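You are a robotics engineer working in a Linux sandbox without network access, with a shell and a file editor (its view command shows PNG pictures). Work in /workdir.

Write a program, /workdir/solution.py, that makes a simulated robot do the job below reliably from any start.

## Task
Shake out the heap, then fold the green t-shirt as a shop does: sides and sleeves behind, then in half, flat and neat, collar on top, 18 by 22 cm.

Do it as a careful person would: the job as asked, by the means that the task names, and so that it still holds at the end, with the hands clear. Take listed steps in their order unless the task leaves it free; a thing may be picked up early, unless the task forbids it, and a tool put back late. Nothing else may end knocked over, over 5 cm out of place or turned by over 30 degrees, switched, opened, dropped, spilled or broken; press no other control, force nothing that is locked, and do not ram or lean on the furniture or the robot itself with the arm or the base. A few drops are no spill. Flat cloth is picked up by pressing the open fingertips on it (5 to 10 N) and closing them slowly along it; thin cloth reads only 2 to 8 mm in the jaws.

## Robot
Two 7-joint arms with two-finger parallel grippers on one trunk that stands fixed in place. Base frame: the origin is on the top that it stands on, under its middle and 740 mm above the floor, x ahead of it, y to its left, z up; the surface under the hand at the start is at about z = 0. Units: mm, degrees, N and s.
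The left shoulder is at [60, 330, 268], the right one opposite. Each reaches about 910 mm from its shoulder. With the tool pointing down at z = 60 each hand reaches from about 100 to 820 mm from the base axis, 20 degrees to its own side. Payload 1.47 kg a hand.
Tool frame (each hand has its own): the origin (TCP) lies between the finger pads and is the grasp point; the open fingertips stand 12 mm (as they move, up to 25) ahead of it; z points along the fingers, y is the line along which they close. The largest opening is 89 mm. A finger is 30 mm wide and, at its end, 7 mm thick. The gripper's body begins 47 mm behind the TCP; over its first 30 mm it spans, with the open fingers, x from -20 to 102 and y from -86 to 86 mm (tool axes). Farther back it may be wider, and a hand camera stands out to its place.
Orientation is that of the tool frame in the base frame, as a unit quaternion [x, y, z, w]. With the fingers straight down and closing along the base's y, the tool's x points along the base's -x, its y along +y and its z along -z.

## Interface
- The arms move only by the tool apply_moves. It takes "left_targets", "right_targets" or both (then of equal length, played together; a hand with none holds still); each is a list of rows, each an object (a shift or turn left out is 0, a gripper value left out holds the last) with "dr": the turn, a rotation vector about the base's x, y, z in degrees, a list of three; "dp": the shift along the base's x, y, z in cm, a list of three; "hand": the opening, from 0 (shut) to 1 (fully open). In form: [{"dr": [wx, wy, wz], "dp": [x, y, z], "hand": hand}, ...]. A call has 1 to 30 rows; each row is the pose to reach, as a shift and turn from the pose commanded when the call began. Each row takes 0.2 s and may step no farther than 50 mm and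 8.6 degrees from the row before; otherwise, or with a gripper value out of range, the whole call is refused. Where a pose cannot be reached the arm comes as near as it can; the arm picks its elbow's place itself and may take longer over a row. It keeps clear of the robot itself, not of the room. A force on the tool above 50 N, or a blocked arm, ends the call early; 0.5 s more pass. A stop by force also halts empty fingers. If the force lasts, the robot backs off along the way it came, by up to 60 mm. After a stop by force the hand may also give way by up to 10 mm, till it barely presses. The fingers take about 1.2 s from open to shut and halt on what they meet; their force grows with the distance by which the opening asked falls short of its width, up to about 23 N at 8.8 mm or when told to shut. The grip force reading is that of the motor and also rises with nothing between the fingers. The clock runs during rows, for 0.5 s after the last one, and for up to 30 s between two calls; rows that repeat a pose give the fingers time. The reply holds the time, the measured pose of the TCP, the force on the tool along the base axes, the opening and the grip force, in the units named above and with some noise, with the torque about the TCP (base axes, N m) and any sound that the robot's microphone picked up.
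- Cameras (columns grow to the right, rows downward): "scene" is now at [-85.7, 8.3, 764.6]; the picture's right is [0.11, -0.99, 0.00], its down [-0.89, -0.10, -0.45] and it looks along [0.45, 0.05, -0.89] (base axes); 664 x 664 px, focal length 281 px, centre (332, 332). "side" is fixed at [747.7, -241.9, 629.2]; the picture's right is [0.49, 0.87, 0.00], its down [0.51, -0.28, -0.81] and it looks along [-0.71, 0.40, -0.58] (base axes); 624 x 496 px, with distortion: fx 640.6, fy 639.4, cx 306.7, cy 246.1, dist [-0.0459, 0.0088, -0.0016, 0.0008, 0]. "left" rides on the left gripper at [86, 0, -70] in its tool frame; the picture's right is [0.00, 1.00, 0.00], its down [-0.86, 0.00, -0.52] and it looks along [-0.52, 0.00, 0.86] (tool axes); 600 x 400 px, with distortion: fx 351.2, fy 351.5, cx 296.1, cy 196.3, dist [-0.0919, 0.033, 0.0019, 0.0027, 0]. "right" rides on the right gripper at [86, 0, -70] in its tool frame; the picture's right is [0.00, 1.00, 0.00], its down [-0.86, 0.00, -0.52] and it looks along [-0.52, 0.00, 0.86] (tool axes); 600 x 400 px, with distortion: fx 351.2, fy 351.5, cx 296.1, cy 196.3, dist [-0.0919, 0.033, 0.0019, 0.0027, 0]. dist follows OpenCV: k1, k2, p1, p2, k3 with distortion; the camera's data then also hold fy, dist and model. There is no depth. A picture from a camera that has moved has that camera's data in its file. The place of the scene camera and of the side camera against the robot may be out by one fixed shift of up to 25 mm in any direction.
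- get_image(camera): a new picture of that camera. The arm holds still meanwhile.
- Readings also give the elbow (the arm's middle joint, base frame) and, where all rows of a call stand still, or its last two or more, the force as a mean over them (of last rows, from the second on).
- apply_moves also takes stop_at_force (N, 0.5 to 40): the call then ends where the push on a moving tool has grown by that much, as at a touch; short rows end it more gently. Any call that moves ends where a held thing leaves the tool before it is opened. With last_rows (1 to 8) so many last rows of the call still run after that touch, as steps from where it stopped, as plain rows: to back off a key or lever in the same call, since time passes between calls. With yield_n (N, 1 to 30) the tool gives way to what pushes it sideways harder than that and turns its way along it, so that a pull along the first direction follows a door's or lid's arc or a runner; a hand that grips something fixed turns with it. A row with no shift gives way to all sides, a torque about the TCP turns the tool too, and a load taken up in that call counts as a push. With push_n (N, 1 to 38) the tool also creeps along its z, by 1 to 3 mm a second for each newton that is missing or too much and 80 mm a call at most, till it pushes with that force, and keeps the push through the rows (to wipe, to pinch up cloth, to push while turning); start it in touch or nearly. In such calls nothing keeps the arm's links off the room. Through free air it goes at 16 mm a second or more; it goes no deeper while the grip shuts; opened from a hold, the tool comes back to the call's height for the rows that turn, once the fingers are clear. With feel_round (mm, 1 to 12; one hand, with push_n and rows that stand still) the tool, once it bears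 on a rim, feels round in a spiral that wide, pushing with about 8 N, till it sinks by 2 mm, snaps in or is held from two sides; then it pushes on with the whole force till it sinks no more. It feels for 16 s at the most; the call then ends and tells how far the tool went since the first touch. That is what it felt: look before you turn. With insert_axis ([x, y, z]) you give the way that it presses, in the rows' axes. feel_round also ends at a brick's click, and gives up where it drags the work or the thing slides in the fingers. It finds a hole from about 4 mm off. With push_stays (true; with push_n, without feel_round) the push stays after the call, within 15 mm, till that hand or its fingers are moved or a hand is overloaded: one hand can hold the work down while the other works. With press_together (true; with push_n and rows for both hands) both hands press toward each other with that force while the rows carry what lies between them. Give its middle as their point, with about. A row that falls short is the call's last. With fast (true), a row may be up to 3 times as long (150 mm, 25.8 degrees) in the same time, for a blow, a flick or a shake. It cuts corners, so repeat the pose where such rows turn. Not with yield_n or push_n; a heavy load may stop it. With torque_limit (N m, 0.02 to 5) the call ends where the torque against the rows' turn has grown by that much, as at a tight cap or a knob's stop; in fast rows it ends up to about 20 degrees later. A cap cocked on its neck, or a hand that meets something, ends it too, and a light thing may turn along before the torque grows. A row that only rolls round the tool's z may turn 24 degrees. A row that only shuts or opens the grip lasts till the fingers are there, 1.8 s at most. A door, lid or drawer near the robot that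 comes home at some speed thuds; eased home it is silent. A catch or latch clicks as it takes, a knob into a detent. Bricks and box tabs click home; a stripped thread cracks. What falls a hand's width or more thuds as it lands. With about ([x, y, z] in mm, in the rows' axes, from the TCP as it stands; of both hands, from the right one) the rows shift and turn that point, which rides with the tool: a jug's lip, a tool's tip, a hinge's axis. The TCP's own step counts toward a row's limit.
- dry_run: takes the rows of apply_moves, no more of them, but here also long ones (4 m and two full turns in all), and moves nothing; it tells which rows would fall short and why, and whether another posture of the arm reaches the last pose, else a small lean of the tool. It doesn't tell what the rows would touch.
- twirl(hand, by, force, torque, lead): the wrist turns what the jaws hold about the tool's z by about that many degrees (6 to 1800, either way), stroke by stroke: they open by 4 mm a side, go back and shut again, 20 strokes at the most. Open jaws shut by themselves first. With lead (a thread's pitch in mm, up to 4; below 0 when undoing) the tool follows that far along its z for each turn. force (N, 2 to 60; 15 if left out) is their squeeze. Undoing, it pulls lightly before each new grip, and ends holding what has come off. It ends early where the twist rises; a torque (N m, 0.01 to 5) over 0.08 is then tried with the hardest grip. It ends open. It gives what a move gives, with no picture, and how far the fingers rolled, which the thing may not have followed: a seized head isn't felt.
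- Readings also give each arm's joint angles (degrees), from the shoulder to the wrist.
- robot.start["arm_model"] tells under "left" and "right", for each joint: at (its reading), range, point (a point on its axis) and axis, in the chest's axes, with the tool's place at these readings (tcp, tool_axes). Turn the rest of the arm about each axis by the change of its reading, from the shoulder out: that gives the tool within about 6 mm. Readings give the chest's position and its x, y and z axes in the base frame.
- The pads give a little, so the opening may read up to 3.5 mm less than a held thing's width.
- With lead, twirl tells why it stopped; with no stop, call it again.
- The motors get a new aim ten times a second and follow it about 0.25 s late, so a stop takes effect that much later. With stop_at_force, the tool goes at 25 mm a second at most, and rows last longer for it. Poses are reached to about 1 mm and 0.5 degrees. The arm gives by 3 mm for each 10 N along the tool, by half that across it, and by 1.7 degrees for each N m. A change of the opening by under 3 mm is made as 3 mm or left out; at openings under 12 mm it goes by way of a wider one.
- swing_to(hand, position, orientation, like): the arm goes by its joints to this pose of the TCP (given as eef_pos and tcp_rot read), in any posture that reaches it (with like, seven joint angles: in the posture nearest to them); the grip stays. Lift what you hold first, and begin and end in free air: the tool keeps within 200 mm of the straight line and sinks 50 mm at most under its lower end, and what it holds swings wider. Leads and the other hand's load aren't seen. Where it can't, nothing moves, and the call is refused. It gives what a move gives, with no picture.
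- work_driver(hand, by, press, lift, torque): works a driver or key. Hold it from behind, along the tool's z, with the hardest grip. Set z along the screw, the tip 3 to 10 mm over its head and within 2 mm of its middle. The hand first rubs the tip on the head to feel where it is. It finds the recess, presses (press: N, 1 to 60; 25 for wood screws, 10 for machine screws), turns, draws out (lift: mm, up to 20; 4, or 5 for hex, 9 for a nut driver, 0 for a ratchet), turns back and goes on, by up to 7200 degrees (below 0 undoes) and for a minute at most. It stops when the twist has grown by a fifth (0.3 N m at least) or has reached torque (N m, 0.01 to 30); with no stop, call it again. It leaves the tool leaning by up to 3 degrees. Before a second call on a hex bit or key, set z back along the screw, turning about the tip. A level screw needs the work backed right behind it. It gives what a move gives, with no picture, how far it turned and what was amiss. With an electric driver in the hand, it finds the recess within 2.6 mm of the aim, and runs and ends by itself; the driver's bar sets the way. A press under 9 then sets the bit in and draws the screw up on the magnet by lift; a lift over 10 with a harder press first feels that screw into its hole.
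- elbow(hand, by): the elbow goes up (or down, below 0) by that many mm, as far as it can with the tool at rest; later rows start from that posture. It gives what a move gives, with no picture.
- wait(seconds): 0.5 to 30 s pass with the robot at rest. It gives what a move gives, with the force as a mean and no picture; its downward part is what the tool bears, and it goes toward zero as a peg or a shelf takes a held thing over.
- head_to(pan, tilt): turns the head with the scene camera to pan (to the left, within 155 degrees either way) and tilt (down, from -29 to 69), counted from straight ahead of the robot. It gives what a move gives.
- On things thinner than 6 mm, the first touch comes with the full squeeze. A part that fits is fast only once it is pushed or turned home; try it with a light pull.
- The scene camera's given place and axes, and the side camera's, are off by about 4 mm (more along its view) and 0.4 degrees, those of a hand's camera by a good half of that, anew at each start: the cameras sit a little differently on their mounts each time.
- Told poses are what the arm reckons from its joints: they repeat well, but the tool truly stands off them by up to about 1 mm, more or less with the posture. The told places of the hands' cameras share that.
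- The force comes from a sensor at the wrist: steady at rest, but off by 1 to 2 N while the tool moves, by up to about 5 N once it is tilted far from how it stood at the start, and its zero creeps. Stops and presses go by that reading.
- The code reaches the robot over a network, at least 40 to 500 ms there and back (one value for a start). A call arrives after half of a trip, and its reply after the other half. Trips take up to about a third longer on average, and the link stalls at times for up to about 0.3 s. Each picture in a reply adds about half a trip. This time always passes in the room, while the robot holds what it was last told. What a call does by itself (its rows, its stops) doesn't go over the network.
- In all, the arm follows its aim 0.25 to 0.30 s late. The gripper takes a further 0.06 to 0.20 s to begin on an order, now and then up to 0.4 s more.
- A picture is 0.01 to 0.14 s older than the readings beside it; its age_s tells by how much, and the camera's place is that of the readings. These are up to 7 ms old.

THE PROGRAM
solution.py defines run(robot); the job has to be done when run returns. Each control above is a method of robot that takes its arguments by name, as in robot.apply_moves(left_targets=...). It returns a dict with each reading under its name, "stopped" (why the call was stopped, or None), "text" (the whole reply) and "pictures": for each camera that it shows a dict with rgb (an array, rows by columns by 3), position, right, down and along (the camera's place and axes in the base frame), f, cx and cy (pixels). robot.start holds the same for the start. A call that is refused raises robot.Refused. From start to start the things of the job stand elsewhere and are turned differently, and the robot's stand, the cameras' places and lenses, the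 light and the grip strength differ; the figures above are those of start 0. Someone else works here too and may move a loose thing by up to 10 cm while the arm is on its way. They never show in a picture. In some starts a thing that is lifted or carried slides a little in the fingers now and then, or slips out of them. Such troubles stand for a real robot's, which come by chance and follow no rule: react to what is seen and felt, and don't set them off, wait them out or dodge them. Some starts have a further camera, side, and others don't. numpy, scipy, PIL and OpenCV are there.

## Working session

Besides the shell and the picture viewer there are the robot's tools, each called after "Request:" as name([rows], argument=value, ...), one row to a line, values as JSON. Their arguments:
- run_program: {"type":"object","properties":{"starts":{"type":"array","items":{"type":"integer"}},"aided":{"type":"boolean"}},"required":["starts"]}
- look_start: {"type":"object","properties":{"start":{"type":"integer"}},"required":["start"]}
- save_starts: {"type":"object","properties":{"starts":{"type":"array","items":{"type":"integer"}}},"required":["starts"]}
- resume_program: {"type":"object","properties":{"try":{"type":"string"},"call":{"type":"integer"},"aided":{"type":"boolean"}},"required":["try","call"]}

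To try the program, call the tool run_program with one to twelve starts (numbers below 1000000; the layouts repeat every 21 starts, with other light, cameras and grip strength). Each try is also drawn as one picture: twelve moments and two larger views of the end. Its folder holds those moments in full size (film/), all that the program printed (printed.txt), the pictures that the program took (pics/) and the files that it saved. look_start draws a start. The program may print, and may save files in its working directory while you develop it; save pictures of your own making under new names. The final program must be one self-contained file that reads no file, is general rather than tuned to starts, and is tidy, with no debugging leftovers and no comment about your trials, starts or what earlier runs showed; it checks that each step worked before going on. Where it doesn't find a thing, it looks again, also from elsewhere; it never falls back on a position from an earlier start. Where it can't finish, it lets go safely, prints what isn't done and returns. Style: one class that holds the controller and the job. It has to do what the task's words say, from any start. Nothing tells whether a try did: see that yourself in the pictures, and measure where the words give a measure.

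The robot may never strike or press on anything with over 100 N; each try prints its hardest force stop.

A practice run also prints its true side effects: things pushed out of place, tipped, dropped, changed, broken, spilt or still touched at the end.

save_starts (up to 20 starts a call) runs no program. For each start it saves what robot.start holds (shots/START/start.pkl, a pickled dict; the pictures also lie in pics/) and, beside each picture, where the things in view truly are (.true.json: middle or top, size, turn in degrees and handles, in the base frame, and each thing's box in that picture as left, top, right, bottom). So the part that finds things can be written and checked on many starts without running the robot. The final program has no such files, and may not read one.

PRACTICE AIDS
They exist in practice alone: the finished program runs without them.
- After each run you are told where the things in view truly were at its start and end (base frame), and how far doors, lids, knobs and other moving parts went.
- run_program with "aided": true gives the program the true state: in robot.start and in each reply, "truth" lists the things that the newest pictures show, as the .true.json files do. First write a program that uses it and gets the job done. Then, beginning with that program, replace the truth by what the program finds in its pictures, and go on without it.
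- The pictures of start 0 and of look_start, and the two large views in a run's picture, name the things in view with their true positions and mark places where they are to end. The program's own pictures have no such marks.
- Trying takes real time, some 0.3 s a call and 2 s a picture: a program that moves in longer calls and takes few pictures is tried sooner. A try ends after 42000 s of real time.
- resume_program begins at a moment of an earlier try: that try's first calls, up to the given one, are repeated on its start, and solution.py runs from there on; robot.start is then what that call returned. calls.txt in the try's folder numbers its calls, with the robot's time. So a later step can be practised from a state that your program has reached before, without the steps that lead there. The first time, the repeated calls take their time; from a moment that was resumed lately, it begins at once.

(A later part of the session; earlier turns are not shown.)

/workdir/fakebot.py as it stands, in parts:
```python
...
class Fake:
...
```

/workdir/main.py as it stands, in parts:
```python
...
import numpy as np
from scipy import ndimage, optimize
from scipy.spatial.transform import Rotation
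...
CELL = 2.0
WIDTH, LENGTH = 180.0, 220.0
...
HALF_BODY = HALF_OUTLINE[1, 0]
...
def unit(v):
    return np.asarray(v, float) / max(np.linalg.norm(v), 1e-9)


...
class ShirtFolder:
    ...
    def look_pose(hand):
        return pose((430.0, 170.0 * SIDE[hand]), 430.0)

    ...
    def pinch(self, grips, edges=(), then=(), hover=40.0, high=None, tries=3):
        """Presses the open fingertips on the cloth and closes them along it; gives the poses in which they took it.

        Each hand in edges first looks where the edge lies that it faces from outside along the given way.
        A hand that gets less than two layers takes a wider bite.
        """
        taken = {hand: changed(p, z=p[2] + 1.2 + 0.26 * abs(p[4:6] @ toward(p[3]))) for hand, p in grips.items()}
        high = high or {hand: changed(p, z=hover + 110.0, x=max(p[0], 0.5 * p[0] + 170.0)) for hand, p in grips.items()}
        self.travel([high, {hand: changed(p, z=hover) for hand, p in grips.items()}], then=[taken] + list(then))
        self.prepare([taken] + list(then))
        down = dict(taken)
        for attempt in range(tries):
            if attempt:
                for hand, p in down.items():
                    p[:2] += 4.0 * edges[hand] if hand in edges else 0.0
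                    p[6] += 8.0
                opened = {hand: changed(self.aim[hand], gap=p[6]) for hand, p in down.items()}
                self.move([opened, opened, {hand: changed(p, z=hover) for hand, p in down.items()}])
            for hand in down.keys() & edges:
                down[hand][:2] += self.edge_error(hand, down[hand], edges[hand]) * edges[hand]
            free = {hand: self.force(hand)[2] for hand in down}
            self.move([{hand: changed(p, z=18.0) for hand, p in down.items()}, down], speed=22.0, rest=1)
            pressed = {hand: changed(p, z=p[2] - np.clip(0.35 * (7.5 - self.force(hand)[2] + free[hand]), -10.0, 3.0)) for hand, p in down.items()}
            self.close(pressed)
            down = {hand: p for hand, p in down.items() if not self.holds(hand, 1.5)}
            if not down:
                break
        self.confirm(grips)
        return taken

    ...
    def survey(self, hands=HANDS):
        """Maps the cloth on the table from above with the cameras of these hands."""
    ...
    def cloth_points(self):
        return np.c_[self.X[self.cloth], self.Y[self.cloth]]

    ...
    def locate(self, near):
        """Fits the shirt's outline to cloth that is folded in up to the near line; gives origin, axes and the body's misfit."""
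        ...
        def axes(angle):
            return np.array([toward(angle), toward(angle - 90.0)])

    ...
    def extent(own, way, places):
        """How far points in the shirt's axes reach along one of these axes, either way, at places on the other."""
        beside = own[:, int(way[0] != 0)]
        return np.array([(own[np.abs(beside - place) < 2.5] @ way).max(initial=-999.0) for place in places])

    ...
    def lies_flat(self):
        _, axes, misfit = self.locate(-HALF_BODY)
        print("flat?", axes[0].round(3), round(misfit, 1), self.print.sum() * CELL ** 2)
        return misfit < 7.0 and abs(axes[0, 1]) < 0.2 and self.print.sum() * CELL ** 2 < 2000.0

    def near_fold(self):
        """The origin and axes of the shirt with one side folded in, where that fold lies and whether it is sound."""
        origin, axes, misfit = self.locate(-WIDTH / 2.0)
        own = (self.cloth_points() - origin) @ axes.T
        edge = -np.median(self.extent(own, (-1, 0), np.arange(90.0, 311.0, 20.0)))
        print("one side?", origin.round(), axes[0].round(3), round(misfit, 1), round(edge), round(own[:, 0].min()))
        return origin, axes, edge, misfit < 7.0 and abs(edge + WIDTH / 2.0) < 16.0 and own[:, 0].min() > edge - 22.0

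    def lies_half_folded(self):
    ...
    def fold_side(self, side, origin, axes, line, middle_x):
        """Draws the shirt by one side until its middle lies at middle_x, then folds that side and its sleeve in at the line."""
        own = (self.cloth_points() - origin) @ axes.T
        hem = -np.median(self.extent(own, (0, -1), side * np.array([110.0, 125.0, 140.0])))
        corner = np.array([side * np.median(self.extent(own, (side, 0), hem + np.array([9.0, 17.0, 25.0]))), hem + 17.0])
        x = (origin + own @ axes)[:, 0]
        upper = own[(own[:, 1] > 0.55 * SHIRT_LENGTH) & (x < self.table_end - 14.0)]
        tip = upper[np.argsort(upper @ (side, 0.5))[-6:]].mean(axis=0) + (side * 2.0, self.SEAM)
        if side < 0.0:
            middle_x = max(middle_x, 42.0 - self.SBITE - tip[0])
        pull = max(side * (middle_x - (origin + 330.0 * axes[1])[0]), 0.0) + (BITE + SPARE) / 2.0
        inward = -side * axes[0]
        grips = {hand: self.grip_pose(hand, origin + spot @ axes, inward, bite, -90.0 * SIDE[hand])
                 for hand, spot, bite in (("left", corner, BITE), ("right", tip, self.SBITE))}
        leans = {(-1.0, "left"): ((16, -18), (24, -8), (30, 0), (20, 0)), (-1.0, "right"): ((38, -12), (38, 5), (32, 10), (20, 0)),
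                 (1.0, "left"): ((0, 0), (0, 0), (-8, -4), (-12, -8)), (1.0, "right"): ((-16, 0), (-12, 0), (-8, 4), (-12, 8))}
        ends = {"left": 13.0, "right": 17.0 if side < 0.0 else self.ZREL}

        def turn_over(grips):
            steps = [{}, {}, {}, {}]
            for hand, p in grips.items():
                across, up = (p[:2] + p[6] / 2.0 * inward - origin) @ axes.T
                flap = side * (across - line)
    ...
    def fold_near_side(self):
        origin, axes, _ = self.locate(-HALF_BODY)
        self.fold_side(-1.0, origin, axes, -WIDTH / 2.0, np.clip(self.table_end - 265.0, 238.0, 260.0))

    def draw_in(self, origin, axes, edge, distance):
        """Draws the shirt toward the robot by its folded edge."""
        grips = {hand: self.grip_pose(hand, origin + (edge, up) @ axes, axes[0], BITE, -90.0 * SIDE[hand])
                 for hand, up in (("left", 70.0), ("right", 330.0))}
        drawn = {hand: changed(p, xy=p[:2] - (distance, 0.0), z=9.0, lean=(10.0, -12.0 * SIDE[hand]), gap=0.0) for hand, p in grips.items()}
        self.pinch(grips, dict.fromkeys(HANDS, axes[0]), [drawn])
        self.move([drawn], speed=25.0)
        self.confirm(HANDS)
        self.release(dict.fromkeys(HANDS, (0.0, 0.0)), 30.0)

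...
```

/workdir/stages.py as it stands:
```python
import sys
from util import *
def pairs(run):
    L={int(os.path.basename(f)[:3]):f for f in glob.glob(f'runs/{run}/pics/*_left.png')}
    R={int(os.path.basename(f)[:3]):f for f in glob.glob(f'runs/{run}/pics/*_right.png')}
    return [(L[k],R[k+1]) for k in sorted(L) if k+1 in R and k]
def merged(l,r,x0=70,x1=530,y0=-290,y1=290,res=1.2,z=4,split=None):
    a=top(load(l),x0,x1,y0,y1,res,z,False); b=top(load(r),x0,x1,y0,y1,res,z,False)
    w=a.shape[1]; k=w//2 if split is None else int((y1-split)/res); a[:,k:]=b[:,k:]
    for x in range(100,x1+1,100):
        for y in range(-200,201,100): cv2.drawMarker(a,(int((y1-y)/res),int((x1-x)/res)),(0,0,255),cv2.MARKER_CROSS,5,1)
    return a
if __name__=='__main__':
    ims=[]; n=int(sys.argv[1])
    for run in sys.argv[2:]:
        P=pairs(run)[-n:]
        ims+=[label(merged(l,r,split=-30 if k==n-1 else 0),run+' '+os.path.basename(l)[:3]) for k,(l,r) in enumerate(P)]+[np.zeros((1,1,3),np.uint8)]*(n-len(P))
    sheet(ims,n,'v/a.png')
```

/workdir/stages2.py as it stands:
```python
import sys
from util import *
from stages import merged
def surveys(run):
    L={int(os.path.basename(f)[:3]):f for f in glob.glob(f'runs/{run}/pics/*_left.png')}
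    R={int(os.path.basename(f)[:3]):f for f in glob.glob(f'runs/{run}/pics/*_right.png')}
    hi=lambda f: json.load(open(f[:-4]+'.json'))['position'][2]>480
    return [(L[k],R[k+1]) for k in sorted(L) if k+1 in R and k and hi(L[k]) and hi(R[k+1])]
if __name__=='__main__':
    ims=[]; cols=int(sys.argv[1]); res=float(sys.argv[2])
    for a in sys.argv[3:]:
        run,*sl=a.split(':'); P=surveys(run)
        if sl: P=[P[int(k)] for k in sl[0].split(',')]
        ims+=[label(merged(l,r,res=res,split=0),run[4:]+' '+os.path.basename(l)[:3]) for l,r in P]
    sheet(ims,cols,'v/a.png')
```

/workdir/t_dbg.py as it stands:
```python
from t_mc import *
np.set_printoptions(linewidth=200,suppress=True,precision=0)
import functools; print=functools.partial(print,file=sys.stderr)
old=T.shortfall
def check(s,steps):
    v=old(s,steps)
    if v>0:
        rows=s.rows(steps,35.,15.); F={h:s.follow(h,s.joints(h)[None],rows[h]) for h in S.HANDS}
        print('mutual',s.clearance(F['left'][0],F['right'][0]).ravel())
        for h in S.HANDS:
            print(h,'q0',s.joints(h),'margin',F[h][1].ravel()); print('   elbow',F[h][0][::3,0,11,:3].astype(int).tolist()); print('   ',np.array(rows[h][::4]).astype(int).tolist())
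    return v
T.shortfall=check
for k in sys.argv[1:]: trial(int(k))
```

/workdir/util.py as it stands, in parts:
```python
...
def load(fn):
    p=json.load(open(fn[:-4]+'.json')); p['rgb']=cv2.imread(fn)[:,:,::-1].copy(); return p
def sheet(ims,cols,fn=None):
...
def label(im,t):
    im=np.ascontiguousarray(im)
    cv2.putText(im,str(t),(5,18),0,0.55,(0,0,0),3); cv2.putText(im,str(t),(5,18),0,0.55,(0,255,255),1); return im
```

```bash
cd /workdir; python - <<'EOF'
s=open('main.py').read()
s=s.replace('''for hand, up in (("left", 70.0), ("right", 330.0))}''','''for hand, up in (("left", 45.0), ("right", 340.0))}
        distance = min(distance, min(p[0] for p in grips.values()) - 80.0)''')
open('main.py','w').write(s)
EOF
cat main.py dev.py > solution.py; (for k in 30 14 11; do python t_mc.py $k $((k+1)); done > mc1.txt 2>&1 & for k in 23 34 35; do python t_mc.py $k $((k+1)); done > mc2.txt 2>&1; wait); cat mc1.txt mc2.txt | cut -c1-300
cat > t_chk.py <<'EOF'
# offline: run the stage checks on saved surveys
import sys,pickle,io,contextlib
from util import *
from stages2 import surveys
import solution as S
from fakebot import Fake
class V(S.ShirtFolder):
    def withdraw(s,h): pass
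    def picture(s,c): return dict(load(s.files[c]),name=c)
for run in sys.argv[1:]:
    f=V(Fake(0)); f.aim={h:f.look_pose(h) for h in S.HANDS}
    for l,r in surveys(run):
        f.files={'left':l,'right':r}
        try: f.survey()
        except S.Trouble as e: print(run,l[-12:],e); continue
        o=io.StringIO()
        with contextlib.redirect_stdout(o): res=[bool(c()) for c in (f.find_hem,f.lies_flat,f.lies_half_folded,f.lies_as_strip,f.lies_folded)]
        print(run,os.path.basename(l)[:3],''.join('HFOSP'[k] if v else '-' for k,v in enumerate(res)),o.getvalue().replace('\n',' | '))
EOF
python t_chk.py 008_start3 008_start9 008_start12 008_start14 009_start106 009_start107 009_start109 009_start110 009_start112
```

```text
30 435.0 t 130 calls 57 {'miss': 2, 'room': -15, 'arms': 49} ready 1 the arms have too little room for a move ['fold_near_side', 'fold_side', 'fold_side'] {'left': [238, 164, -1, -87, 0, 0, 0], 'right': [173, -156, 0, 93, 0, 7, 0]}
14 435.0 t 213 calls 95 {'miss': 2, 'room': -5, 'arms': 25} ready 1 ok
11 435.0 t 156 calls 70 {'miss': 2, 'room': -3, 'arms': 15} ready 1 ok
23 435.0 t 207 calls 94 {'miss': 2, 'room': -4, 'arms': 18} ready 1 ok
34 435.0 t 164 calls 73 {'miss': 2, 'room': -4, 'arms': 23} ready 1 ok
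35 435.0 t 191 calls 85 {'miss': 2, 'room': -10, 'arms': 15} ready 1 ok
008_start3 005 ----- flat? [0.735 0.678] 77.4 0.0 | one side? [183. 114.] [ 0.955 -0.297] 94.9 999 -51 | strip? [166. 217.] 0.76 | folded? [166. 217.] 0.76 0.0 | 
008_start3 089 H---- flat? [0.976 0.217] 29.4 5808.0 | one side? [411. 227.] [ 0.991 -0.134] inf -119 -157 | strip? [224. 448.] 0.66 | folded? [224. 448.] 0.66 5808.0 | 
008_start3 110 -F--- flat? [1.    0.008] 3.6 0.0 | one side? [327. 203.] [ 0.999 -0.035] 4.2 -164 -204 | strip? [347. 422.] 0.86 | folded? [347. 422.] 0.86 0.0 | 
008_start3 123 --O-- flat? [0.999 0.043] 9.8 0.0 | one side? [233. 207.] [0.997 0.072] 3.2 -105 -114 | strip? [316. 434.] 0.83 | folded? [316. 434.] 0.83 0.0 | 
008_start3 138 -FOS- flat? [0.999 0.036] 5.1 0.0 | one side? [331. 213.] [0.998 0.069] 4.5 -98 -104 | strip? [193. 438.] 0.92 | folded? [193. 438.] 0.92 0.0 | 
008_start3 156 ----- flat? [1.    0.027] 69.8 14084.0 | one side? [307. 208.] [0.994 0.112] 90.1 -26 -91 | strip? [206. 216.] 0.91 | folded? [206. 216.] 0.91 14084.0 | 
008_start9 005 ----- flat? [ 0.223 -0.975] 57.0 0.0 | one side? [150. 254.] [ 0.808 -0.589] 41.2 525 -6 | strip? [204. 231.] 0.64 | folded? [204. 231.] 0.64 0.0 | 
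008_start9 091 H---- flat? [ 0.997 -0.078] 29.7 0.0 | one side? [336. 158.] [0.961 0.275] 17.7 -180 -194 | strip? [300. 468.] 0.7 | folded? [300. 468.] 0.7 0.0 | 
008_start9 112 ----- flat? [ 0.996 -0.087] 7.2 0.0 | one side? [329. 207.] [ 0.997 -0.083] 6.3 -159 -204 | strip? [406. 414.] 0.77 | folded? [406. 414.] 0.77 0.0 | 
008_start9 124 --O-- flat? [ 0.999 -0.037] 10.8 0.0 | one side? [293. 209.] [ 0.998 -0.057] 3.8 -94 -99 | strip? [318. 434.] 0.76 | folded? [318. 434.] 0.76 0.0 | 
008_start9 141 ----- flat? [ 1.    -0.009] 14.3 0.0 | one side? [273. 213.] [ 1.    -0.011] 5.1 -54 -59 | strip? [218. 434.] 0.89 | folded? [218. 434.] 0.89 0.0 | 
008_start9 158 ----- flat? [ 1.    -0.013] 72.4 9552.0 | one side? [282. 256.] [ 0.999 -0.046] 64.4 -66 -76 | strip? [241. 234.] 0.9 | folded? [241. 234.] 0.9 9552.0 | 
008_start12 005 ----- flat? [0.942 0.337] 75.4 0.0 | one side? [199.  -6.] [0.941 0.339] 83.3 61 -9 | strip? [176. 216.] 0.74 | folded? [176. 216.] 0.74 0.0 | 
008_start12 041 ----- flat? [0.988 0.152] 17.9 0.0 | one side? [330. 207.] [1.    0.026] 19.4 -54 -101 | strip? [277. 410.] 0.6 | folded? [277. 410.] 0.6 0.0 | 
008_start12 047 ----- flat? [0.994 0.106] 18.4 0.0 | one side? [330. 206.] [0.999 0.037] 18.8 -56 -104 | strip? [278. 409.] 0.6 | folded? [278. 409.] 0.6 0.0 | 
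008_start12 097 H---- flat? [0.999 0.032] 23.1 2824.0 | one side? [372. 264.] [ 0.976 -0.219] 22.5 -106 -132 | strip? [281. 475.] 0.68 | folded? [281. 475.] 0.68 2824.0 | 
008_start12 118 -F--- flat? [1.    0.007] 1.8 0.0 | one side? [328. 197.] [1.    0.003] 2.0 -159 -209 | strip? [380. 428.] 0.83 | folded? [380. 428.] 0.83 0.0 | 
008_start12 130 --O-- flat? [1.    0.026] 17.5 0.0 | one side? [267. 197.] [1.    0.018] 2.3 -97 -104 | strip? [329. 431.] 0.8 | folded? [329. 431.] 0.8 0.0 | 
008_start12 143 ---S- flat? [1.    0.004] 10.5 0.0 | one side? [278. 203.] [ 1.    -0.004] 6.7 -35 -38 | strip? [196. 430.] 0.95 | folded? [196. 430.] 0.95 0.0 | 
008_start12 160 ----- flat? [0.999 0.044] 72.1 12248.0 | one side? [274. 208.] [0.999 0.048] 69.8 -38 -42 | strip? [201. 215.] 0.95 | folded? [201. 215.] 0.95 12248.0 | 
008_start14 005 ----- flat? [ 0.587 -0.81 ] 96.3 0.0 | one side? [148. 213.] [ 0.973 -0.232] 87.0 550 -4 | strip? [196. 224.] 0.65 | folded? [196. 224.] 0.65 0.0 | 
008_start14 105 H---- flat? [0.994 0.109] 22.3 0.0 | one side? [321. 143.] [0.995 0.096] 21.2 -104 -122 | strip? [262. 458.] 0.71 | folded? [262. 458.] 0.71 0.0 | 
008_start14 124 ----- flat? [0.999 0.035] 11.1 0.0 | one side? [328. 188.] [1.    0.021] 11.7 -159 -219 | strip? [390. 400.] 0.78 | folded? [390. 400.] 0.78 0.0 | 
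008_start14 138 ----- flat? [0.997 0.077] 20.2 0.0 | one side? [268. 198.] [0.995 0.1  ] 9.1 -98 -99 | strip? [313. 416.] 0.79 | folded? [313. 416.] 0.79 0.0 | 
008_start14 151 ---S- flat? [0.999 0.043] 14.6 0.0 | one side? [259. 206.] [1.    0.014] 10.5 -31 -35 | strip? [196. 412.] 0.93 | folded? [196. 412.] 0.93 0.0 | 
008_start14 168 ----- flat? [0.999 0.044] 80.7 9756.0 | one side? [257. 207.] [0.999 0.048] 75.6 481 -47 | strip? [208. 208.] 0.88 | folded? [208. 208.] 0.88 9756.0 | 
009_start106 005 ----- flat? [0.953 0.302] 77.4 0.0 | one side? [159.  19.] [0.964 0.265] 81.4 49 -15 | strip? [181. 220.] 0.76 | folded? [181. 220.] 0.76 0.0 | 
009_start106 040 H---- flat? [0.993 0.12 ] 18.6 11372.0 | one side? [418. 186.] [ 0.976 -0.219] 11.3 -132 -166 | strip? [232. 480.] 0.7 | folded? [232. 480.] 0.7 11372.0 | 
009_start106 065 -F--- flat? [1.    0.021] 2.7 0.0 | one side? [319. 192.] [1.    0.022] 3.6 -151 -230 | strip? [362. 426.] 0.79 | folded? [362. 426.] 0.79 0.0 | 
009_start106 081 ----- flat? [ 0.84  -0.542] 20.6 0.0 | one side? [421. 181.] [ 0.945 -0.327] 13.3 -89 -191 | strip? [346. 410.] 0.6 | folded? [346. 410.] 0.6 0.0 | 
009_start106 143 H---- flat? [0.997 0.076] 17.8 244.0 | one side? [455. 236.] [ 0.972 -0.234] inf -123 -142 | strip? [182. 494.] 0.68 | folded? [182. 494.] 0.68 244.0 | 
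009_start106 164 -F--- flat? [1.    0.012] 2.5 0.0 | one side? [318. 186.] [1.    0.024] 3.0 -151 -206 | strip? [339. 434.] 0.83 | folded? [339. 434.] 0.83 0.0 | 
009_start106 194 --O-- flat? [0.997 0.08 ] 14.6 0.0 | one side? [227. 189.] [0.999 0.048] 2.9 -92 -100 | strip? [318. 438.] 0.8 | folded? [318. 438.] 0.8 0.0 | 
009_start106 279 H---- flat? [0.999 0.049] 16.2 6796.0 | one side? [377. 183.] [0.991 0.135] inf -130 -152 | strip? [188. 448.] 0.76 | folded? [188. 448.] 0.76 6796.0 | 
009_start106 299 -F--- flat? [1.   0.02] 3.1 0.0 | one side? [318. 189.] [0.999 0.034] 3.3 -153 -208 | strip? [336. 436.] 0.85 | folded? [336. 436.] 0.85 0.0 | 
009_start106 322 --O-- flat? [0.999 0.042] 12.5 0.0 | one side? [235. 188.] [1.   0.02] 3.0 -97 -101 | strip? [317. 442.] 0.81 | folded? [317. 442.] 0.81 0.0 | 
009_start106 340 ---S- flat? [1.    0.017] 15.3 0.0 | one side? [252. 243.] [ 1.    -0.026] 9.0 -19 -27 | strip? [184. 432.] 0.87 | folded? [184. 432.] 0.87 0.0 | 
009_start107 005 ----- flat? [ 0.651 -0.759] 49.7 0.0 | one side? [179. 131.] [ 0.489 -0.872] 17.7 570 -39 | strip? [232. 222.] 0.61 | folded? [232. 222.] 0.61 0.0 | 
009_start107 017 ----- flat? [ 0.639 -0.769] 49.5 0.0 | one side? [175. 131.] [ 0.511 -0.86 ] 17.5 572 -38 | strip? [233. 223.] 0.61 | folded? [233. 223.] 0.61 0.0 | 
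009_start107 133 ----- flat? [0.938 0.348] 24.2 0.0 | one side? [305. 194.] [0.985 0.173] 35.0 -77 -145 | strip? [320. 346.] 0.65 | folded? [320. 346.] 0.65 0.0 | 
009_start107 154 H---- flat? [1.    0.019] 26.1 0.0 | one side? [302. 171.] [0.995 0.098] 15.3 -192 -226 | strip? [404. 470.] 0.67 | folded? [404. 470.] 0.67 0.0 | 
009_start107 175 H---- flat? [0.99  0.139] 20.0 0.0 | one side? [265. 185.] [0.989 0.146] 17.6 -150 -185 | strip? [314. 479.] 0.7 | folded? [314. 479.] 0.7 0.0 | 
009_start107 199 H---- flat? [ 0.991 -0.135] 32.3 2428.0 | one side? [226. 189.] [0.999 0.053] 21.5 -56 -68 | strip? [199. 479.] 0.73 | folded? [199. 479.] 0.73 2428.0 | 
009_start107 226 ----- flat? [1.    0.022] 93.7 0.0 | one side? [257. 218.] [ 0.958 -0.286] 69.0 -36 -41 | strip? [203. 257.] 0.75 | folded? [203. 257.] 0.75 0.0 | 
009_start107 228 ----- flat? [ 1.    -0.018] 94.1 0.0 | one side? [257. 219.] [ 0.957 -0.289] 69.0 -35 -41 | strip? [203. 258.] 0.75 | folded? [203. 258.] 0.75 0.0 | 
009_start109 005 ----- flat? [0.891 0.453] 88.3 0.0 | one side? [129. -57.] [0.936 0.351] 82.8 524 -37 | strip? [203. 214.] 0.73 | folded? [203. 214.] 0.73 0.0 | 
009_start109 040 H---- flat? [1.    0.006] 21.6 2284.0 | one side? [350. 146.] [0.978 0.209] inf -164 -182 | strip? [232. 432.] 0.78 | folded? [232. 432.] 0.78 2284.0 | 
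009_start109 065 -F--- flat? [ 1.   -0.01] 2.5 0.0 | one side? [344. 209.] [ 1.    -0.024] 4.0 -165 -219 | strip? [342. 427.] 0.82 | folded? [342. 427.] 0.82 0.0 | 
009_start109 087 --O-- flat? [ 1.    -0.009] 9.7 0.0 | one side? [235. 212.] [ 1.    -0.006] 2.9 -89 -95 | strip? [320. 443.] 0.78 | folded? [320. 443.] 0.78 0.0 | 
009_start109 111 -F-S- flat? [0.999 0.035] 6.9 0.0 | one side? [305. 213.] [0.999 0.032] 6.5 -72 -75 | strip? [188. 434.] 0.9 | folded? [188. 434.] 0.9 0.0 | 
009_start110 005 ----- flat? [0.862 0.507] 65.1 0.0 | one side? [158. -67.] [0.874 0.486] 81.4 46 -30 | strip? [197. 219.] 0.7 | folded? [197. 219.] 0.7 0.0 | 
009_start110 093 H---- flat? [1.    0.005] 17.3 0.0 | one side? [416. 246.] [ 0.965 -0.262] 13.6 -111 -132 | strip? [206. 492.] 0.74 | folded? [206. 492.] 0.74 0.0 | 
009_start110 115 -F--- flat? [ 0.998 -0.056] 3.4 0.0 | one side? [333. 215.] [ 0.996 -0.09 ] 4.8 -143 -211 | strip? [366. 435.] 0.76 | folded? [366. 435.] 0.76 0.0 | 
009_start110 137 --O-- flat? [ 1.    -0.008] 9.5 0.0 | one side? [227. 222.] [1.    0.026] 2.7 -95 -107 | strip? [326. 435.] 0.78 | folded? [326. 435.] 0.78 0.0 | 
009_start110 160 ---S- flat? [ 1.   -0.02] 7.8 0.0 | one side? [291. 220.] [0.999 0.042] 8.2 -72 -81 | strip? [184. 440.] 0.92 | folded? [184. 440.] 0.92 0.0 | 
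009_start112 005 ----- flat? [0.637 0.771] 61.5 0.0 | one side? [257. 139.] [ 0.955 -0.297] 92.7 999 -56 | strip? [180. 219.] 0.71 | folded? [180. 219.] 0.71 0.0 | 
009_start112 056 H---- flat? [ 1.    -0.006] 24.7 1732.0 | one side? [396. 244.] [ 0.969 -0.249] 24.2 -136 -159 | strip? [296. 490.] 0.69 | folded? [296. 490.] 0.69 1732.0 | 
009_start112 081 -F--- flat? [ 0.995 -0.095] 5.2 0.0 | one side? [330. 211.] [ 0.995 -0.096] 4.7 -165 -203 | strip? [393. 426.] 0.79 | folded? [393. 426.] 0.79 0.0 | 
009_start112 096 ----- flat? [1.    0.009] 44.2 0.0 | one side? [341. 201.] [ 0.989 -0.148] 21.9 -51 -176 | strip? [417. 329.] 0.67 | folded? [417. 329.] 0.67 0.0 | 
009_start112 185 H---- flat? [0.998 0.067] 28.1 0.0 | one side? [312. 202.] [0.971 0.238] 20.5 -162 -181 | strip? [306. 411.] 0.77 | folded? [306. 411.] 0.77 0.0 | 
009_start112 202 ----- flat? [0.944 0.329] 25.3 0.0 | one side? [318. 201.] [0.989 0.146] 22.3 -91 -140 | strip? [301. 418.] 0.65 | folded? [301. 418.] 0.65 0.0 | 
009_start112 230 ----- flat? [ 0.943 -0.332] 23.5 0.0 | one side? [331. 200.] [ 0.997 -0.078] 29.0 -34 -86 | strip? [258. 411.] 0.62 | folded? [258. 411.] 0.62 0.0 | 
009_start112 234 ----- flat? [ 0.937 -0.349] 22.8 0.0 | one side? [327. 194.] [ 0.999 -0.034] 28.2 -40 -91 | strip? [258. 411.] 0.62 | folded? [258. 411.] 0.62 0.0 | 
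```

```bash
cd /workdir; python t_dbg.py 30 2>&1 | cut -c1-300 | head -7; python - <<'EOF'
from util import *
from stages2 import surveys
from stages import merged
ims=[]
for run,ks in (('009_start107',('154','175','199')),('009_start112',('185','202'))):
    for l,r in surveys(run):
        if os.path.basename(l)[:3] in ks: ims.append(label(merged(l,r,res=1.6,split=0),run[4:]+' '+os.path.basename(l)[:3]))
sheet(ims,5,'v/a.png')
EOF
```

```text
mutual [200. 198. 199. 202. 181. 157. 137. 119. 105.  98.  93.  95.  97. 101. 104. 108.]
left q0 [ -5. -11.  24.  90.   4. 100.  19.] margin [40. 40. 40. 40. 40. 40. 40. 36. 33. 28. 26. 25. 26. 26. 26. 28.]
   elbow [[54, 308, 564], [-8, 311, 557], [-32, 324, 550], [-29, 336, 551], [-26, 340, 552], [-25, 343, 552]]
    [[430, 170, 430, 0, 0, 0, 0], [373, 167, 318, -34, 0, 0, 10], [317, 165, 206, -69, 7, -2, 20], [264, 164, 95, -86, 7, -2, 26]]
right q0 [-32. -15.  45.  89.  10. 101.  14.] margin [40. 39. 37. 35. 33. 33. 33. 33. 33. 33. 32. 27. 22. 12.  4. -0.]
   elbow [[47, -278, 561], [-28, -259, 543], [-57, -274, 535], [-62, -294, 536], [-72, -308, 533], [-88, -329, 526]]
    [[430, -170, 430, 0, 0, 0, 0], [361, -164, 318, 37, 0, 2, 11], [292, -158, 206, 74, 8, 8, 22], [216, -155, 95, 93, 8, 11, 28]]
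```

View /workdir/v/a.png

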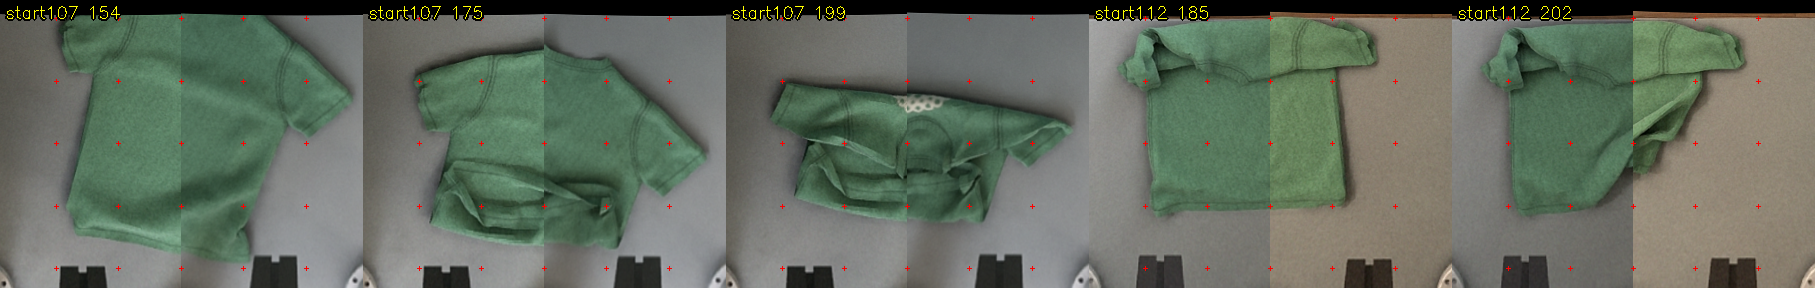

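```bash
cd /workdir; python t_dbg.py 30 2>&1 | cut -c1-300 | grep -B1 -A6 "^mutual" | tail -22
```

```text
mutual [200. 198. 199. 202. 181. 157. 137. 119. 105.  98.  93.  95.  97. 101. 104. 108.]
left q0 [ -5. -11.  24.  90.   4. 100.  19.] margin [40. 40. 40. 40. 40. 40. 40. 36. 33. 28. 26. 25. 26. 26. 26. 28.]
   elbow [[54, 308, 564], [-8, 311, 557], [-32, 324, 550], [-29, 336, 551], [-26, 340, 552], [-25, 343, 552]]
    [[430, 170, 430, 0, 0, 0, 0], [373, 167, 318, -34, 0, 0, 10], [317, 165, 206, -69, 7, -2, 20], [264, 164, 95, -86, 7, -2, 26]]
right q0 [-32. -15.  45.  89.  10. 101.  14.] margin [40. 39. 37. 35. 33. 33. 33. 33. 33. 33. 32. 27. 22. 12.  4. -0.]
   elbow [[47, -278, 561], [-28, -259, 543], [-57, -274, 535], [-62, -294, 536], [-72, -308, 533], [-88, -329, 526]]
    [[430, -170, 430, 0, 0, 0, 0], [361, -164, 318, 37, 0, 2, 11], [292, -158, 206, 74, 8, 8, 22], [216, -155, 95, 93, 8, 11, 28]]
```

```bash
cd /workdir; python t_dbg.py 30 2>&1 | cut -c1-260 | tail -22; python t_mc.py 30 31 | cut -c1-300
```

```text
mutual [114. 110. 108. 107. 107. 102.]
left q0 [ 22. -16.  28. 174.  21.  21. -57.] margin [40. 40. 40. 40. 40. 38.]
   elbow [[17, 319, 562], [-3, 328, 559]]
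    [[237, 164, -1, -86, 0, 0, 0], [119, 157, 7, -86, 12, -14, 0]]
right q0 [ 17. -28.  58. 174.  37.  35. -56.] margin [ 25.  25.  27.  23.  15. -24.]
   elbow [[-60, -321, 540], [-53, -362, 541]]
    [[172, -155, 0, 93, 0, 7, 0], [55, -162, 8, 93, 30, -8, 0]]
mutual [114. 110. 108. 107. 107. 104.]
left q0 [ 22. -16.  28. 174.  21.  21. -57.] margin [40. 40. 40. 40. 40. 38.]
   elbow [[17, 319, 562], [-3, 328, 559]]
    [[237, 164, -1, -86, 0, 0, 0], [119, 157, 7, -86, 12, -14, 0]]
right q0 [ 12. -32.  65. 173.  45.  38. -61.] margin [ 3.  5.  8. 15. 17. -3.]
   elbow [[-83, -312, 528], [-71, -351, 534]]
    [[172, -155, 0, 93, 0, 7, 0], [55, -162, 8, 93, 30, -8, 0]]
mutual [114. 114. 114. 114. 110. 107.]
left q0 [ 22. -16.  28. 174.  21.  21. -57.] margin [40. 40. 40. 40. 40. 32.]
   elbow [[17, 319, 562], [17, 319, 562]]
    [[237, 164, -1, -86, 0, 0, 0], [237, 164, 18, -86, 1, 0, 40]]
right q0 [ 12. -32.  65. 173.  45.  38. -61.] margin [  3.   3.   3.   3. -11. -17.]
   elbow [[-83, -312, 528], [-83, -312, 528]]
    [[172, -155, 0, 93, 0, 7, 0], [172, -155, 20, 93, 1, 8, 40]]
30 435.0 t 130 calls 57 {'miss': 2, 'room': -15, 'arms': 49} ready 1 the arms have too little room for a move ['fold_near_side', 'fold_side', 'fold_side'] {'left': [238, 164, -1, -87, 0, 0, 0], 'right': [173, -156, 0, 93, 0, 7, 0]}
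30 435.0 t 166 calls 73 {'miss': 7, 'room': -10, 'arms': 21} ready 1 ok
```

```bash
cd /workdir; python - <<'EOF'
s=open('main.py').read()
def rep(a,b):
    global s
    assert s.count(a)==1,a
    s=s.replace(a,b)
rep('''        if side < 0.0:
            middle_x = max(middle_x, 42.0 - self.SBITE - tip[0])
''','')
rep("np.clip(self.table_end - 265.0, 238.0, 260.0))","300.0)")
rep('''((16, -18), (24, -8), (30, 0), (20, 0)), (-1.0, "right"): ((38, -12), (38, 5), (32, 10), (20, 0)),''','''((8, -10), (16, -6), (22, 0), (20, 0)), (-1.0, "right"): ((30, -4), (32, 5), (28, 8), (20, 0)),''')
rep('''        _, axes, misfit = self.locate(-HALF_BODY)
        print("flat?", axes[0].round(3), round(misfit, 1), self.print.sum() * CELL ** 2)
        return misfit < 7.0 and abs(axes[0, 1]) < 0.2 and self.print.sum() * CELL ** 2 < 2000.0
''','''        origin, axes, misfit = self.locate(-HALF_BODY)
        sleeve = -((self.cloth_points() - origin) @ axes[0]).min() - HALF_BODY
        print("flat?", origin.round(), axes[0].round(3), round(misfit, 1), round(sleeve), self.print.sum() * CELL ** 2)
        return misfit < 7.5 and abs(axes[0, 1]) < 0.25 and sleeve > 25.0 and self.print.sum() * CELL ** 2 < 2000.0
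''')
rep('''        own = (self.cloth_points() - origin) @ axes.T
        edge = -np.median(self.extent(own, (-1, 0), np.arange(90.0, 311.0, 20.0)))
        print("one side?", origin.round(), axes[0].round(3), round(misfit, 1), round(edge), round(own[:, 0].min()))
        return origin, axes, edge, misfit < 7.0 and abs(edge + WIDTH / 2.0) < 16.0 and own[:, 0].min() > edge - 22.0
''','''        points, ups = self.cloth_points(), np.arange(90.0, 321.0, 10.0)
        edges = -self.extent((points - origin) @ axes.T, (-1, 0), ups)
        slope, edge = stats.theilslopes(edges, ups - ups.mean())[:2]
        turned = np.array([unit((1.0, -slope)), unit((slope, 1.0))]) @ axes
        origin = origin + ups.mean() * (axes[1] - turned[1])
        beyond = edge - ((points - origin) @ turned[0]).min()
        print("one side?", origin.round(), axes[0].round(3), round(misfit, 1), round(edge), round(slope, 3), round(beyond))
        return origin, turned, edge, misfit < 7.5 and abs(edge + WIDTH / 2.0) < 16.0 and abs(slope) < 0.08 and beyond < 22.0
''')
rep("from scipy import ndimage, optimize","from scipy import ndimage, optimize, stats")
rep("for hand in down.keys() & edges:","for hand in [hand for hand in down if hand in edges]:")
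open('main.py','w').write(s)
EOF
cat main.py dev.py > solution.py; (python t_mc.py 0 18 > mc1.txt 2>&1 & python t_mc.py 18 36 > mc2.txt 2>&1; wait); cat mc1.txt mc2.txt | grep -v " ok$" | cut -c1-300; grep -c " ok$" mc1.txt mc2.txt;  python t_chk.py 008_start3 008_start9 008_start12 009_start106 009_start109 009_start110 | grep "[FO]-*\b.* flat" | cut -c1-170
```

```text
mc1.txt:18
mc2.txt:18
008_start3 110 -F--- flat? [315. 203.] [1.    0.008] 3.6 48 0.0 | one side? [354. 200.] [ 0.999 -0.035] 4.2 -164 -0.135 33 | strip? [347. 422.] 0.86 | folded? [347. 422.]
008_start3 123 --O-- flat? [292. 212.] [0.999 0.043] 9.8 4 0.0 | one side? [241. 207.] [0.997 0.072] 3.2 -104 -0.039 3 | strip? [316. 434.] 0.83 | folded? [316. 434.] 0.8
008_start9 112 -F--- flat? [330. 207.] [ 0.996 -0.087] 7.2 47 0.0 | one side? [371. 199.] [ 0.997 -0.083] 6.3 -159 -0.214 34 | strip? [406. 414.] 0.77 | folded? [406. 414
008_start9 124 --O-- flat? [353. 203.] [ 0.999 -0.037] 10.8 4 0.0 | one side? [281. 210.] [ 0.998 -0.057] 3.8 -94 0.057 0 | strip? [318. 434.] 0.76 | folded? [318. 434.] 
008_start12 118 -F--- flat? [327. 196.] [1.    0.007] 1.8 52 0.0 | one side? [363. 194.] [1.    0.003] 2.0 -159 -0.17 32 | strip? [380. 428.] 0.83 | folded? [380. 428.] 0
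008_start12 130 --O-- flat? [267. 197.] [1.    0.026] 17.5 -54 0.0 | one side? [261. 197.] [1.    0.018] 2.3 -97 0.032 9 | strip? [329. 431.] 0.8 | folded? [329. 431.] 0.
009_start106 065 -F--- flat? [327. 193.] [1.    0.021] 2.7 80 0.0 | one side? [363. 188.] [1.    0.022] 3.6 -151 -0.222 47 | strip? [362. 426.] 0.79 | folded? [362. 426.]
009_start106 164 -F--- flat? [327. 188.] [1.    0.012] 2.5 53 0.0 | one side? [350. 184.] [1.    0.024] 3.0 -151 -0.157 36 | strip? [339. 434.] 0.83 | folded? [339. 434.]
009_start106 194 --O-- flat? [287. 193.] [0.997 0.08 ] 14.6 13 0.0 | one side? [234. 190.] [0.999 0.048] 2.9 -92 -0.034 11 | strip? [318. 438.] 0.8 | folded? [318. 438.] 
009_start106 299 -F--- flat? [326. 190.] [1.   0.02] 3.1 53 0.0 | one side? [339. 188.] [0.999 0.034] 3.3 -153 -0.1 44 | strip? [336. 436.] 0.85 | folded? [336. 436.] 0.8
009_start106 322 --O-- flat? [291. 190.] [0.999 0.042] 12.5 4 0.0 | one side? [231. 188.] [1.   0.02] 3.0 -97 0.017 4 | strip? [317. 442.] 0.81 | folded? [317. 442.] 0.81
009_start109 065 -F--- flat? [336. 210.] [ 1.   -0.01] 2.5 58 0.0 | one side? [393. 202.] [ 1.    -0.024] 4.0 -165 -0.242 45 | strip? [342. 427.] 0.82 | folded? [342. 427
009_start109 087 --O-- flat? [299. 213.] [ 1.    -0.009] 9.7 1 0.0 | one side? [234. 212.] [ 1.    -0.006] 2.9 -89 0.006 7 | strip? [320. 443.] 0.78 | folded? [320. 443.]
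009_start110 115 -F--- flat? [343. 214.] [ 0.998 -0.056] 3.4 75 0.0 | one side? [333. 215.] [ 0.996 -0.09 ] 4.8 -143 -0.004 68 | strip? [366. 435.] 0.76 | folded? [366. 4
009_start110 137 --O-- flat? [298. 223.] [ 1.    -0.008] 9.5 7 0.0 | one side? [237. 222.] [1.    0.026] 2.7 -95 -0.047 5 | strip? [326. 435.] 0.78 | folded? [326. 435.] 
```

Request:
run_program(starts=[120,121,122,123,124,125], aided=true)

```text
start 120: the program ran to its end; ended at 403 s after 175 calls; force stops 0; side effects: fair tee is still touched; picture: runs/012_start120/film.png
truly, at the start (base frame, mm): green t-shirt middle [273.0, -98.0, 28.0], its own corners (two of the hem, then the upper outer ends) [[338.0, -110.0, 2.0], [301.0, -26.0, 2.0], [268.0, -2.0, 1.0], [325.0, -176.0, 1.0]], the middle of its top edge [172.0, -87.0, 2.0], 20% lying open
truly, at the end (base frame, mm): green t-shirt middle [344.0, 33.0, 20.0], its own corners (two of the hem, then the upper outer ends) [[211.0, -98.0, 2.0], [232.0, 161.0, 148.0], [392.0, 254.0, 12.0], [377.0, -208.0, 2.0]], the middle of its top edge [324.0, 36.0, 9.0], 56% lying open
Trouble in laying flat: stopped in row 3 (right hand): the held thing left the tool; the commanded pose is now the measured one.
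capped
table end 459.0

start 121: the program ran to its end; ended at 402 s after 174 calls; force stops 0; side effects: fair tee is still touched; picture: runs/012_start121/film.png
truly, at the start (base frame, mm): green t-shirt middle [295.0, -59.0, 28.0], its own corners (two of the hem, then the upper outer ends) [[358.0, -76.0, 2.0], [329.0, 11.0, 2.0], [298.0, 38.0, 1.0], [340.0, -141.0, 1.0]], the middle of its top edge [195.0, -40.0, 2.0], 20% lying open
truly, at the end (base frame, mm): green t-shirt middle [395.0, -27.0, 418.0], its own corners (two of the hem, then the upper outer ends) [[351.0, 103.0, 252.0], [382.0, 237.0, 493.0], [452.0, -15.0, 315.0], [374.0, -212.0, 315.0]], the middle of its top edge [434.0, -218.0, 480.0], 31% lying open
flat? [389. 195.] [0.997 0.08 ] 32.7 7 0.0
capped
table end 501.0

start 122: the program ran to its end; ended at 402 s after 182 calls; force stops 0; side effects: fair tee is still touched; picture: runs/012_start122/film.png
truly, at the start (base frame, mm): green t-shirt middle [285.0, -71.0, 28.0], its own corners (two of the hem, then the upper outer ends) [[350.0, -80.0, 2.0], [310.0, 3.0, 2.0], [276.0, 25.0, 1.0], [340.0, -146.0, 1.0]], the middle of its top edge [184.0, -64.0, 2.0], 21% lying open
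truly, at the end (base frame, mm): green t-shirt middle [419.0, -27.0, 14.0], its own corners (two of the hem, then the upper outer ends) [[206.0, -155.0, 13.0], [443.0, -174.0, 36.0], [453.0, 121.0, 1.0], [474.0, -170.0, 27.0]], the middle of its top edge [412.0, 63.0, 8.0], 38% lying open
Trouble in shaking out: the right hand holds no cloth.
flat? [384. 190.] [ 1.    -0.023] 7.9 28 0.0
capped
table end 499.0

start 123: the program crashed; ended at 305 s after 148 calls; force stops 0; side effects: none; picture: runs/012_start123/film.png
truly, at the start (base frame, mm): green t-shirt middle [299.0, 25.0, 28.0], its own corners (two of the hem, then the upper outer ends) [[364.0, 20.0, 2.0], [318.0, 100.0, 2.0], [283.0, 120.0, 1.0], [358.0, -47.0, 1.0]], the middle of its top edge [196.0, 25.0, 2.0], 20% lying open
truly, at the end (base frame, mm): green t-shirt middle [290.0, 96.0, 12.0], its own corners (two of the hem, then the upper outer ends) [[243.0, 208.0, 18.0], [287.0, 209.0, 12.0], [365.0, 119.0, 17.0], [326.0, 114.0, 17.0]], the middle of its top edge [279.0, 194.0, 11.0], 26% lying open
flat? [390. 218.] [0.991 0.132] 3.5 83 0.0
one side? [257. 198.] [0.99  0.141] 3.1 -100 -0.011 3
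one side? [257. 198.] [0.99  0.141] 3.1 -100 -0.011 3
strip? [176. 443.] 0.93
folded? [185. 214.] 0.92 13344.0
folded ok True
table end 501.0
Traceback (most recent call last):
  File "solution.py", line 959, in run
    f.run()
    ~~~~~^^
  File "solution.py", line 872, in run
    if worked():
       ~~~~~~^^
  File "solution.py", line 944, in lies_folded
    self.travel([{"left": p}]); self.move([{"left": changed(p, z=7.)}, {"left": changed(p, z=7.)}, {"left": p}], speed=30.)
                                ~~~~~~~~~^^^^^^^^^^^^^^^^^^^^^^^^^^^^^^^^^^^^^^^^^^^^^^^^^^^^^^^^^^^^^^^^^^^^^^^^^^^^^^^^^^
  File "solution.py", line 253, in move
    raise Trouble("the arms have too little room for a move")
<run_path>.Trouble: the arms have too little room for a move

start 124: the program ran to its end; ended at 296 s after 163 calls; force stops 0; side effects: none; picture: runs/012_start124/film.png
truly, at the start (base frame, mm): green t-shirt middle [292.0, -43.0, 28.0], its own corners (two of the hem, then the upper outer ends) [[351.0, -71.0, 2.0], [338.0, 20.0, 2.0], [313.0, 52.0, 1.0], [321.0, -131.0, 1.0]], the middle of its top edge [197.0, -5.0, 2.0], 20% lying open
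truly, at the end (base frame, mm): green t-shirt middle [321.0, 94.0, 12.0], its own corners (two of the hem, then the upper outer ends) [[281.0, 210.0, 17.0], [338.0, 202.0, 15.0], [308.0, 49.0, 5.0], [267.0, 106.0, 9.0]], the middle of its top edge [327.0, 194.0, 12.0], 27% lying open
Trouble in shaking out: a move was refused: it found no way there; nothing moved.
flat? [392. 199.] [ 1.    -0.027] 2.1 51 0.0
one side? [297. 201.] [ 0.999 -0.042] 2.0 -90 0.042 6
one side? [297. 201.] [ 0.999 -0.042] 2.0 -90 0.042 6
one side? [241. 201.] [ 1.    -0.026] 2.5 -87 0.026 6
strip? [182. 435.] 0.93
folded? [188. 210.] 0.93 12072.0
folded ok False
folded? [185. 217.] 0.95 11820.0
The shirt is folded.
table end 503.0

start 125: the program ran to its end; ended at 382 s after 167 calls; force stops 0; side effects: none; picture: runs/012_start125/film.png
truly, at the start (base frame, mm): green t-shirt middle [186.0, 108.0, 28.0], its own corners (two of the hem, then the upper outer ends) [[129.0, 139.0, 2.0], [137.0, 48.0, 2.0], [162.0, 15.0, 1.0], [161.0, 198.0, 1.0]], the middle of its top edge [279.0, 66.0, 2.0], 20% lying open
truly, at the end (base frame, mm): green t-shirt middle [319.0, 106.0, 11.0], its own corners (two of the hem, then the upper outer ends) [[286.0, 214.0, 15.0], [325.0, 228.0, 10.0], [307.0, 61.0, 7.0], [353.0, 114.0, 13.0]], the middle of its top edge [326.0, 215.0, 11.0], 28% lying open
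flat? [396. 207.] [ 0.999 -0.04 ] 5.5 88 0.0
one side? [303. 219.] [ 1.   -0.01] 3.0 -101 -0.009 5
one side? [303. 219.] [ 1.   -0.01] 3.0 -101 -0.009 5
one side? [244. 218.] [ 1.    -0.019] 4.0 -102 0.019 8
strip? [186. 439.] 0.93
folded? [199. 220.] 0.91 11348.0
folded ok True
folded? [197. 225.] 0.92 11356.0
The shirt is folded.
table end 505.0
```

```bash
cd /workdir; python stages2.py 6 1.5 012_start123:-4,-3,-3,-2,-1,-1 012_start124:-6,-5,-4,-3,-2,-1 012_start125:-6,-5,-4,-3,-2,-1 2>&1 | tail -3; cp v/a.png v/b.png; for n in 120 121 122 123 124 125; do echo == $n; grep -v "^   truth\|edge_error" runs/012_start$n/log.txt | awk '/^   (held|PUT|hem \()/ {print substr($0,1,150)} /^close/ {print substr($0,1,40), $0 ~ /w/ ? "" : ""}' | grep -v "^close" | tr '\n' ';' | cut -c1-1800; echo; done
```

```text
== 120
   held {'left': {1}, 'right': {3}} low 2 span 426;   held {'left': {1}, 'right': set()} low 3 span 366;   held {'left': {0}, 'right': set()} low 1 span 464;   held {'left': {0}, 'right': {2}} low 1 span 464;   held {'left': {1}, 'right': {2}} low 3 span 357;   held {'left': {1}, 'right': {3}} low 2 span 436;   held {'left': {2}, 'right': {3}} low 1 span 444;   hem (array([232.        , 125.77878734]), array([ 230.87005769, -174.87005769]), array([ 0.99999294, -0.00375832]));   PUT DOWN None;   held {'left': {2}, 'right': {3}} low 0 span 461;   hem (array([200.93546212, 140.93546212]), array([ 206.        , -145.88730163]), array([0.99984414, 0.01765463]));   PUT DOWN None;   held {'left': {2}, 'right': {3}} low 0 span 438;   hem (array([204.        , 146.49956672]), array([ 215.81980515, -155.81980515]), array([0.99923658, 0.03906723]));   PUT DOWN None;   hem (array([207.0014793, 153.0014793]), array([ 213.07106781, -141.07106781]), array([0.99978707, 0.02063537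]));   hem (array([207.0014793, 153.0014793]), array([ 213.07106781, -141.07106781]), array([0.99978707, 0.02063537]));   PUT DOWN stopped in row 3 (right hand): the held thing left the tool; the commanded pose is now the measured one;

== 121
   held {'left': {1, 2}, 'right': {3}} low 0 span 413;   held {'left': {1, 2}, 'right': {0}} low 3 span 276;   held {'left': {3}, 'right': {0}} low 2 span 214;   held {'left': {3}, 'right': set()} low 0 span 366;   hem (array([246.        ,  57.34732983]), array([ 334.03448789, -240.        ]), array([0.95885819, 0.28388548]));   PUT DOWN None;   hem (array([246.60956031,  58.60956031]), array([ 337.80256121, -229.80256121]), array([0.95347297, 0.30147853]));   hem (array([246.60956031,  58.60956031]), array([ 337.80256121, -229.80256121]), array([0.95347297, 0.30147853]));   held {'left': {0}, 'right': {1, 2}} low 3 span 282;   held {'left': {1}, 'right': {3}} low 2 span 464;   held {'left': {1}, 'right': set()} low 3 span 419;   held {'left': {0}, 'right': set()} low 1 span 459;   held {'left': {0}, 'right': {2}} low 1 span 464;   held {'left': {1}, 'right': {2}} low 3 span 335;

== 122
   PUT DOWN the right hand holds no cloth;   held {'left': {3}, 'right': set()} low 2 span 351;   held {'left': set(), 'right': set()} low 2 span 284;   held {'left': set(), 'right': set()} low 3 span 405;   held {'left': {3}, 'right': set()} low 1 span 349;   held {'left': {3}, 'right': {1}} low 2 span 454;   held {'left': set(), 'right': {1}} low 3 span 336;   held {'left': set(), 'right': {3}} low 1 span 239;   hem (array([182.2836585,  98.2836585]), array([ 274.16652224, -196.16652224]), array([0.95460249, 0.29788268]));   PUT DOWN None;   hem (array([184.        ,  97.17575696]), array([ 281.82337649, -179.82337649]), array([0.94292731, 0.33299863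]));   hem (array([184.        ,  97.17575696]), array([ 281.82337649, -179.82337649]), array([0.94292731, 0.33299863]));   held {'left': {1}, 'right': {0}} low 2 span 282;   held {'left': set(), 'right': {0}} low 1 span 458;   held {'left': set(), 'right': {1, 3}} low 0 span 347;

== 123
   held {'left': set(), 'right': {0}} low 1 span 377;   held {'left': {2}, 'right': {0}} low 3 span 464;   held {'left': {2}, 'right': {3}} low 0 span 454;   hem (array([284.53344186, 172.53344186]), array([ 242., -132.]), array([ 0.9903869 , -0.13832492]));   PUT DOWN None;   hem (array([285.03953852, 173.03953852]), array([ 242., -132.]), array([ 0.9901923 , -0.13971113]));   hem (array([285.03953852, 173.03953852]), array([ 242., -132.]), array([ 0.9901923 , -0.13971113]));   held {'left': {1}, 'right': {0}} low 2 span 282;

== 124
   PUT DOWN a move was refused: it found no way there; nothing moved;   held {'left': {2}, 'right': {3}} low 0 span 404;   hem (array([249.14004358, 187.14004358]), array([ 233.65685425, -129.65685425]), array([ 0.99880779, -0.04881591]));   PUT DOWN None;   hem (array([248.19029611, 184.19029611]), array([ 235.07106781, -125.07106781]), array([ 0.99910143, -0.04238305]));   hem (array([248.19029611, 184.19029611]), array([ 235.07106781, -125.07106781]), array([ 0.99910143, -0.04238305]));   held {'left': {1}, 'right': {0}} low 2 span 282;

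== 125
   held {'left': set(), 'right': set()} low 3 span 309;   held {'left': {3}, 'right': set()} low 2 span 420;   held {'left': {3}, 'right': {2}} low 0 span 464;   hem (array([246.14866555, 126.14866555]), array([ 253.55634919, -177.55634919]), array([0.99970267, 0.0243838 ]));   PUT DOWN None;   hem (array([246.02734521, 128.02734521]), array([ 252.14213562, -170.14213562]), array([0.99978978, 0.02050346]));   hem (array([246.02734521, 128.02734521]), array([ 252.14213562, -170.14213562]), array([0.99978978, 0.02050346]));   held {'left': {0}, 'right': {1}} low 3 span 282;
```

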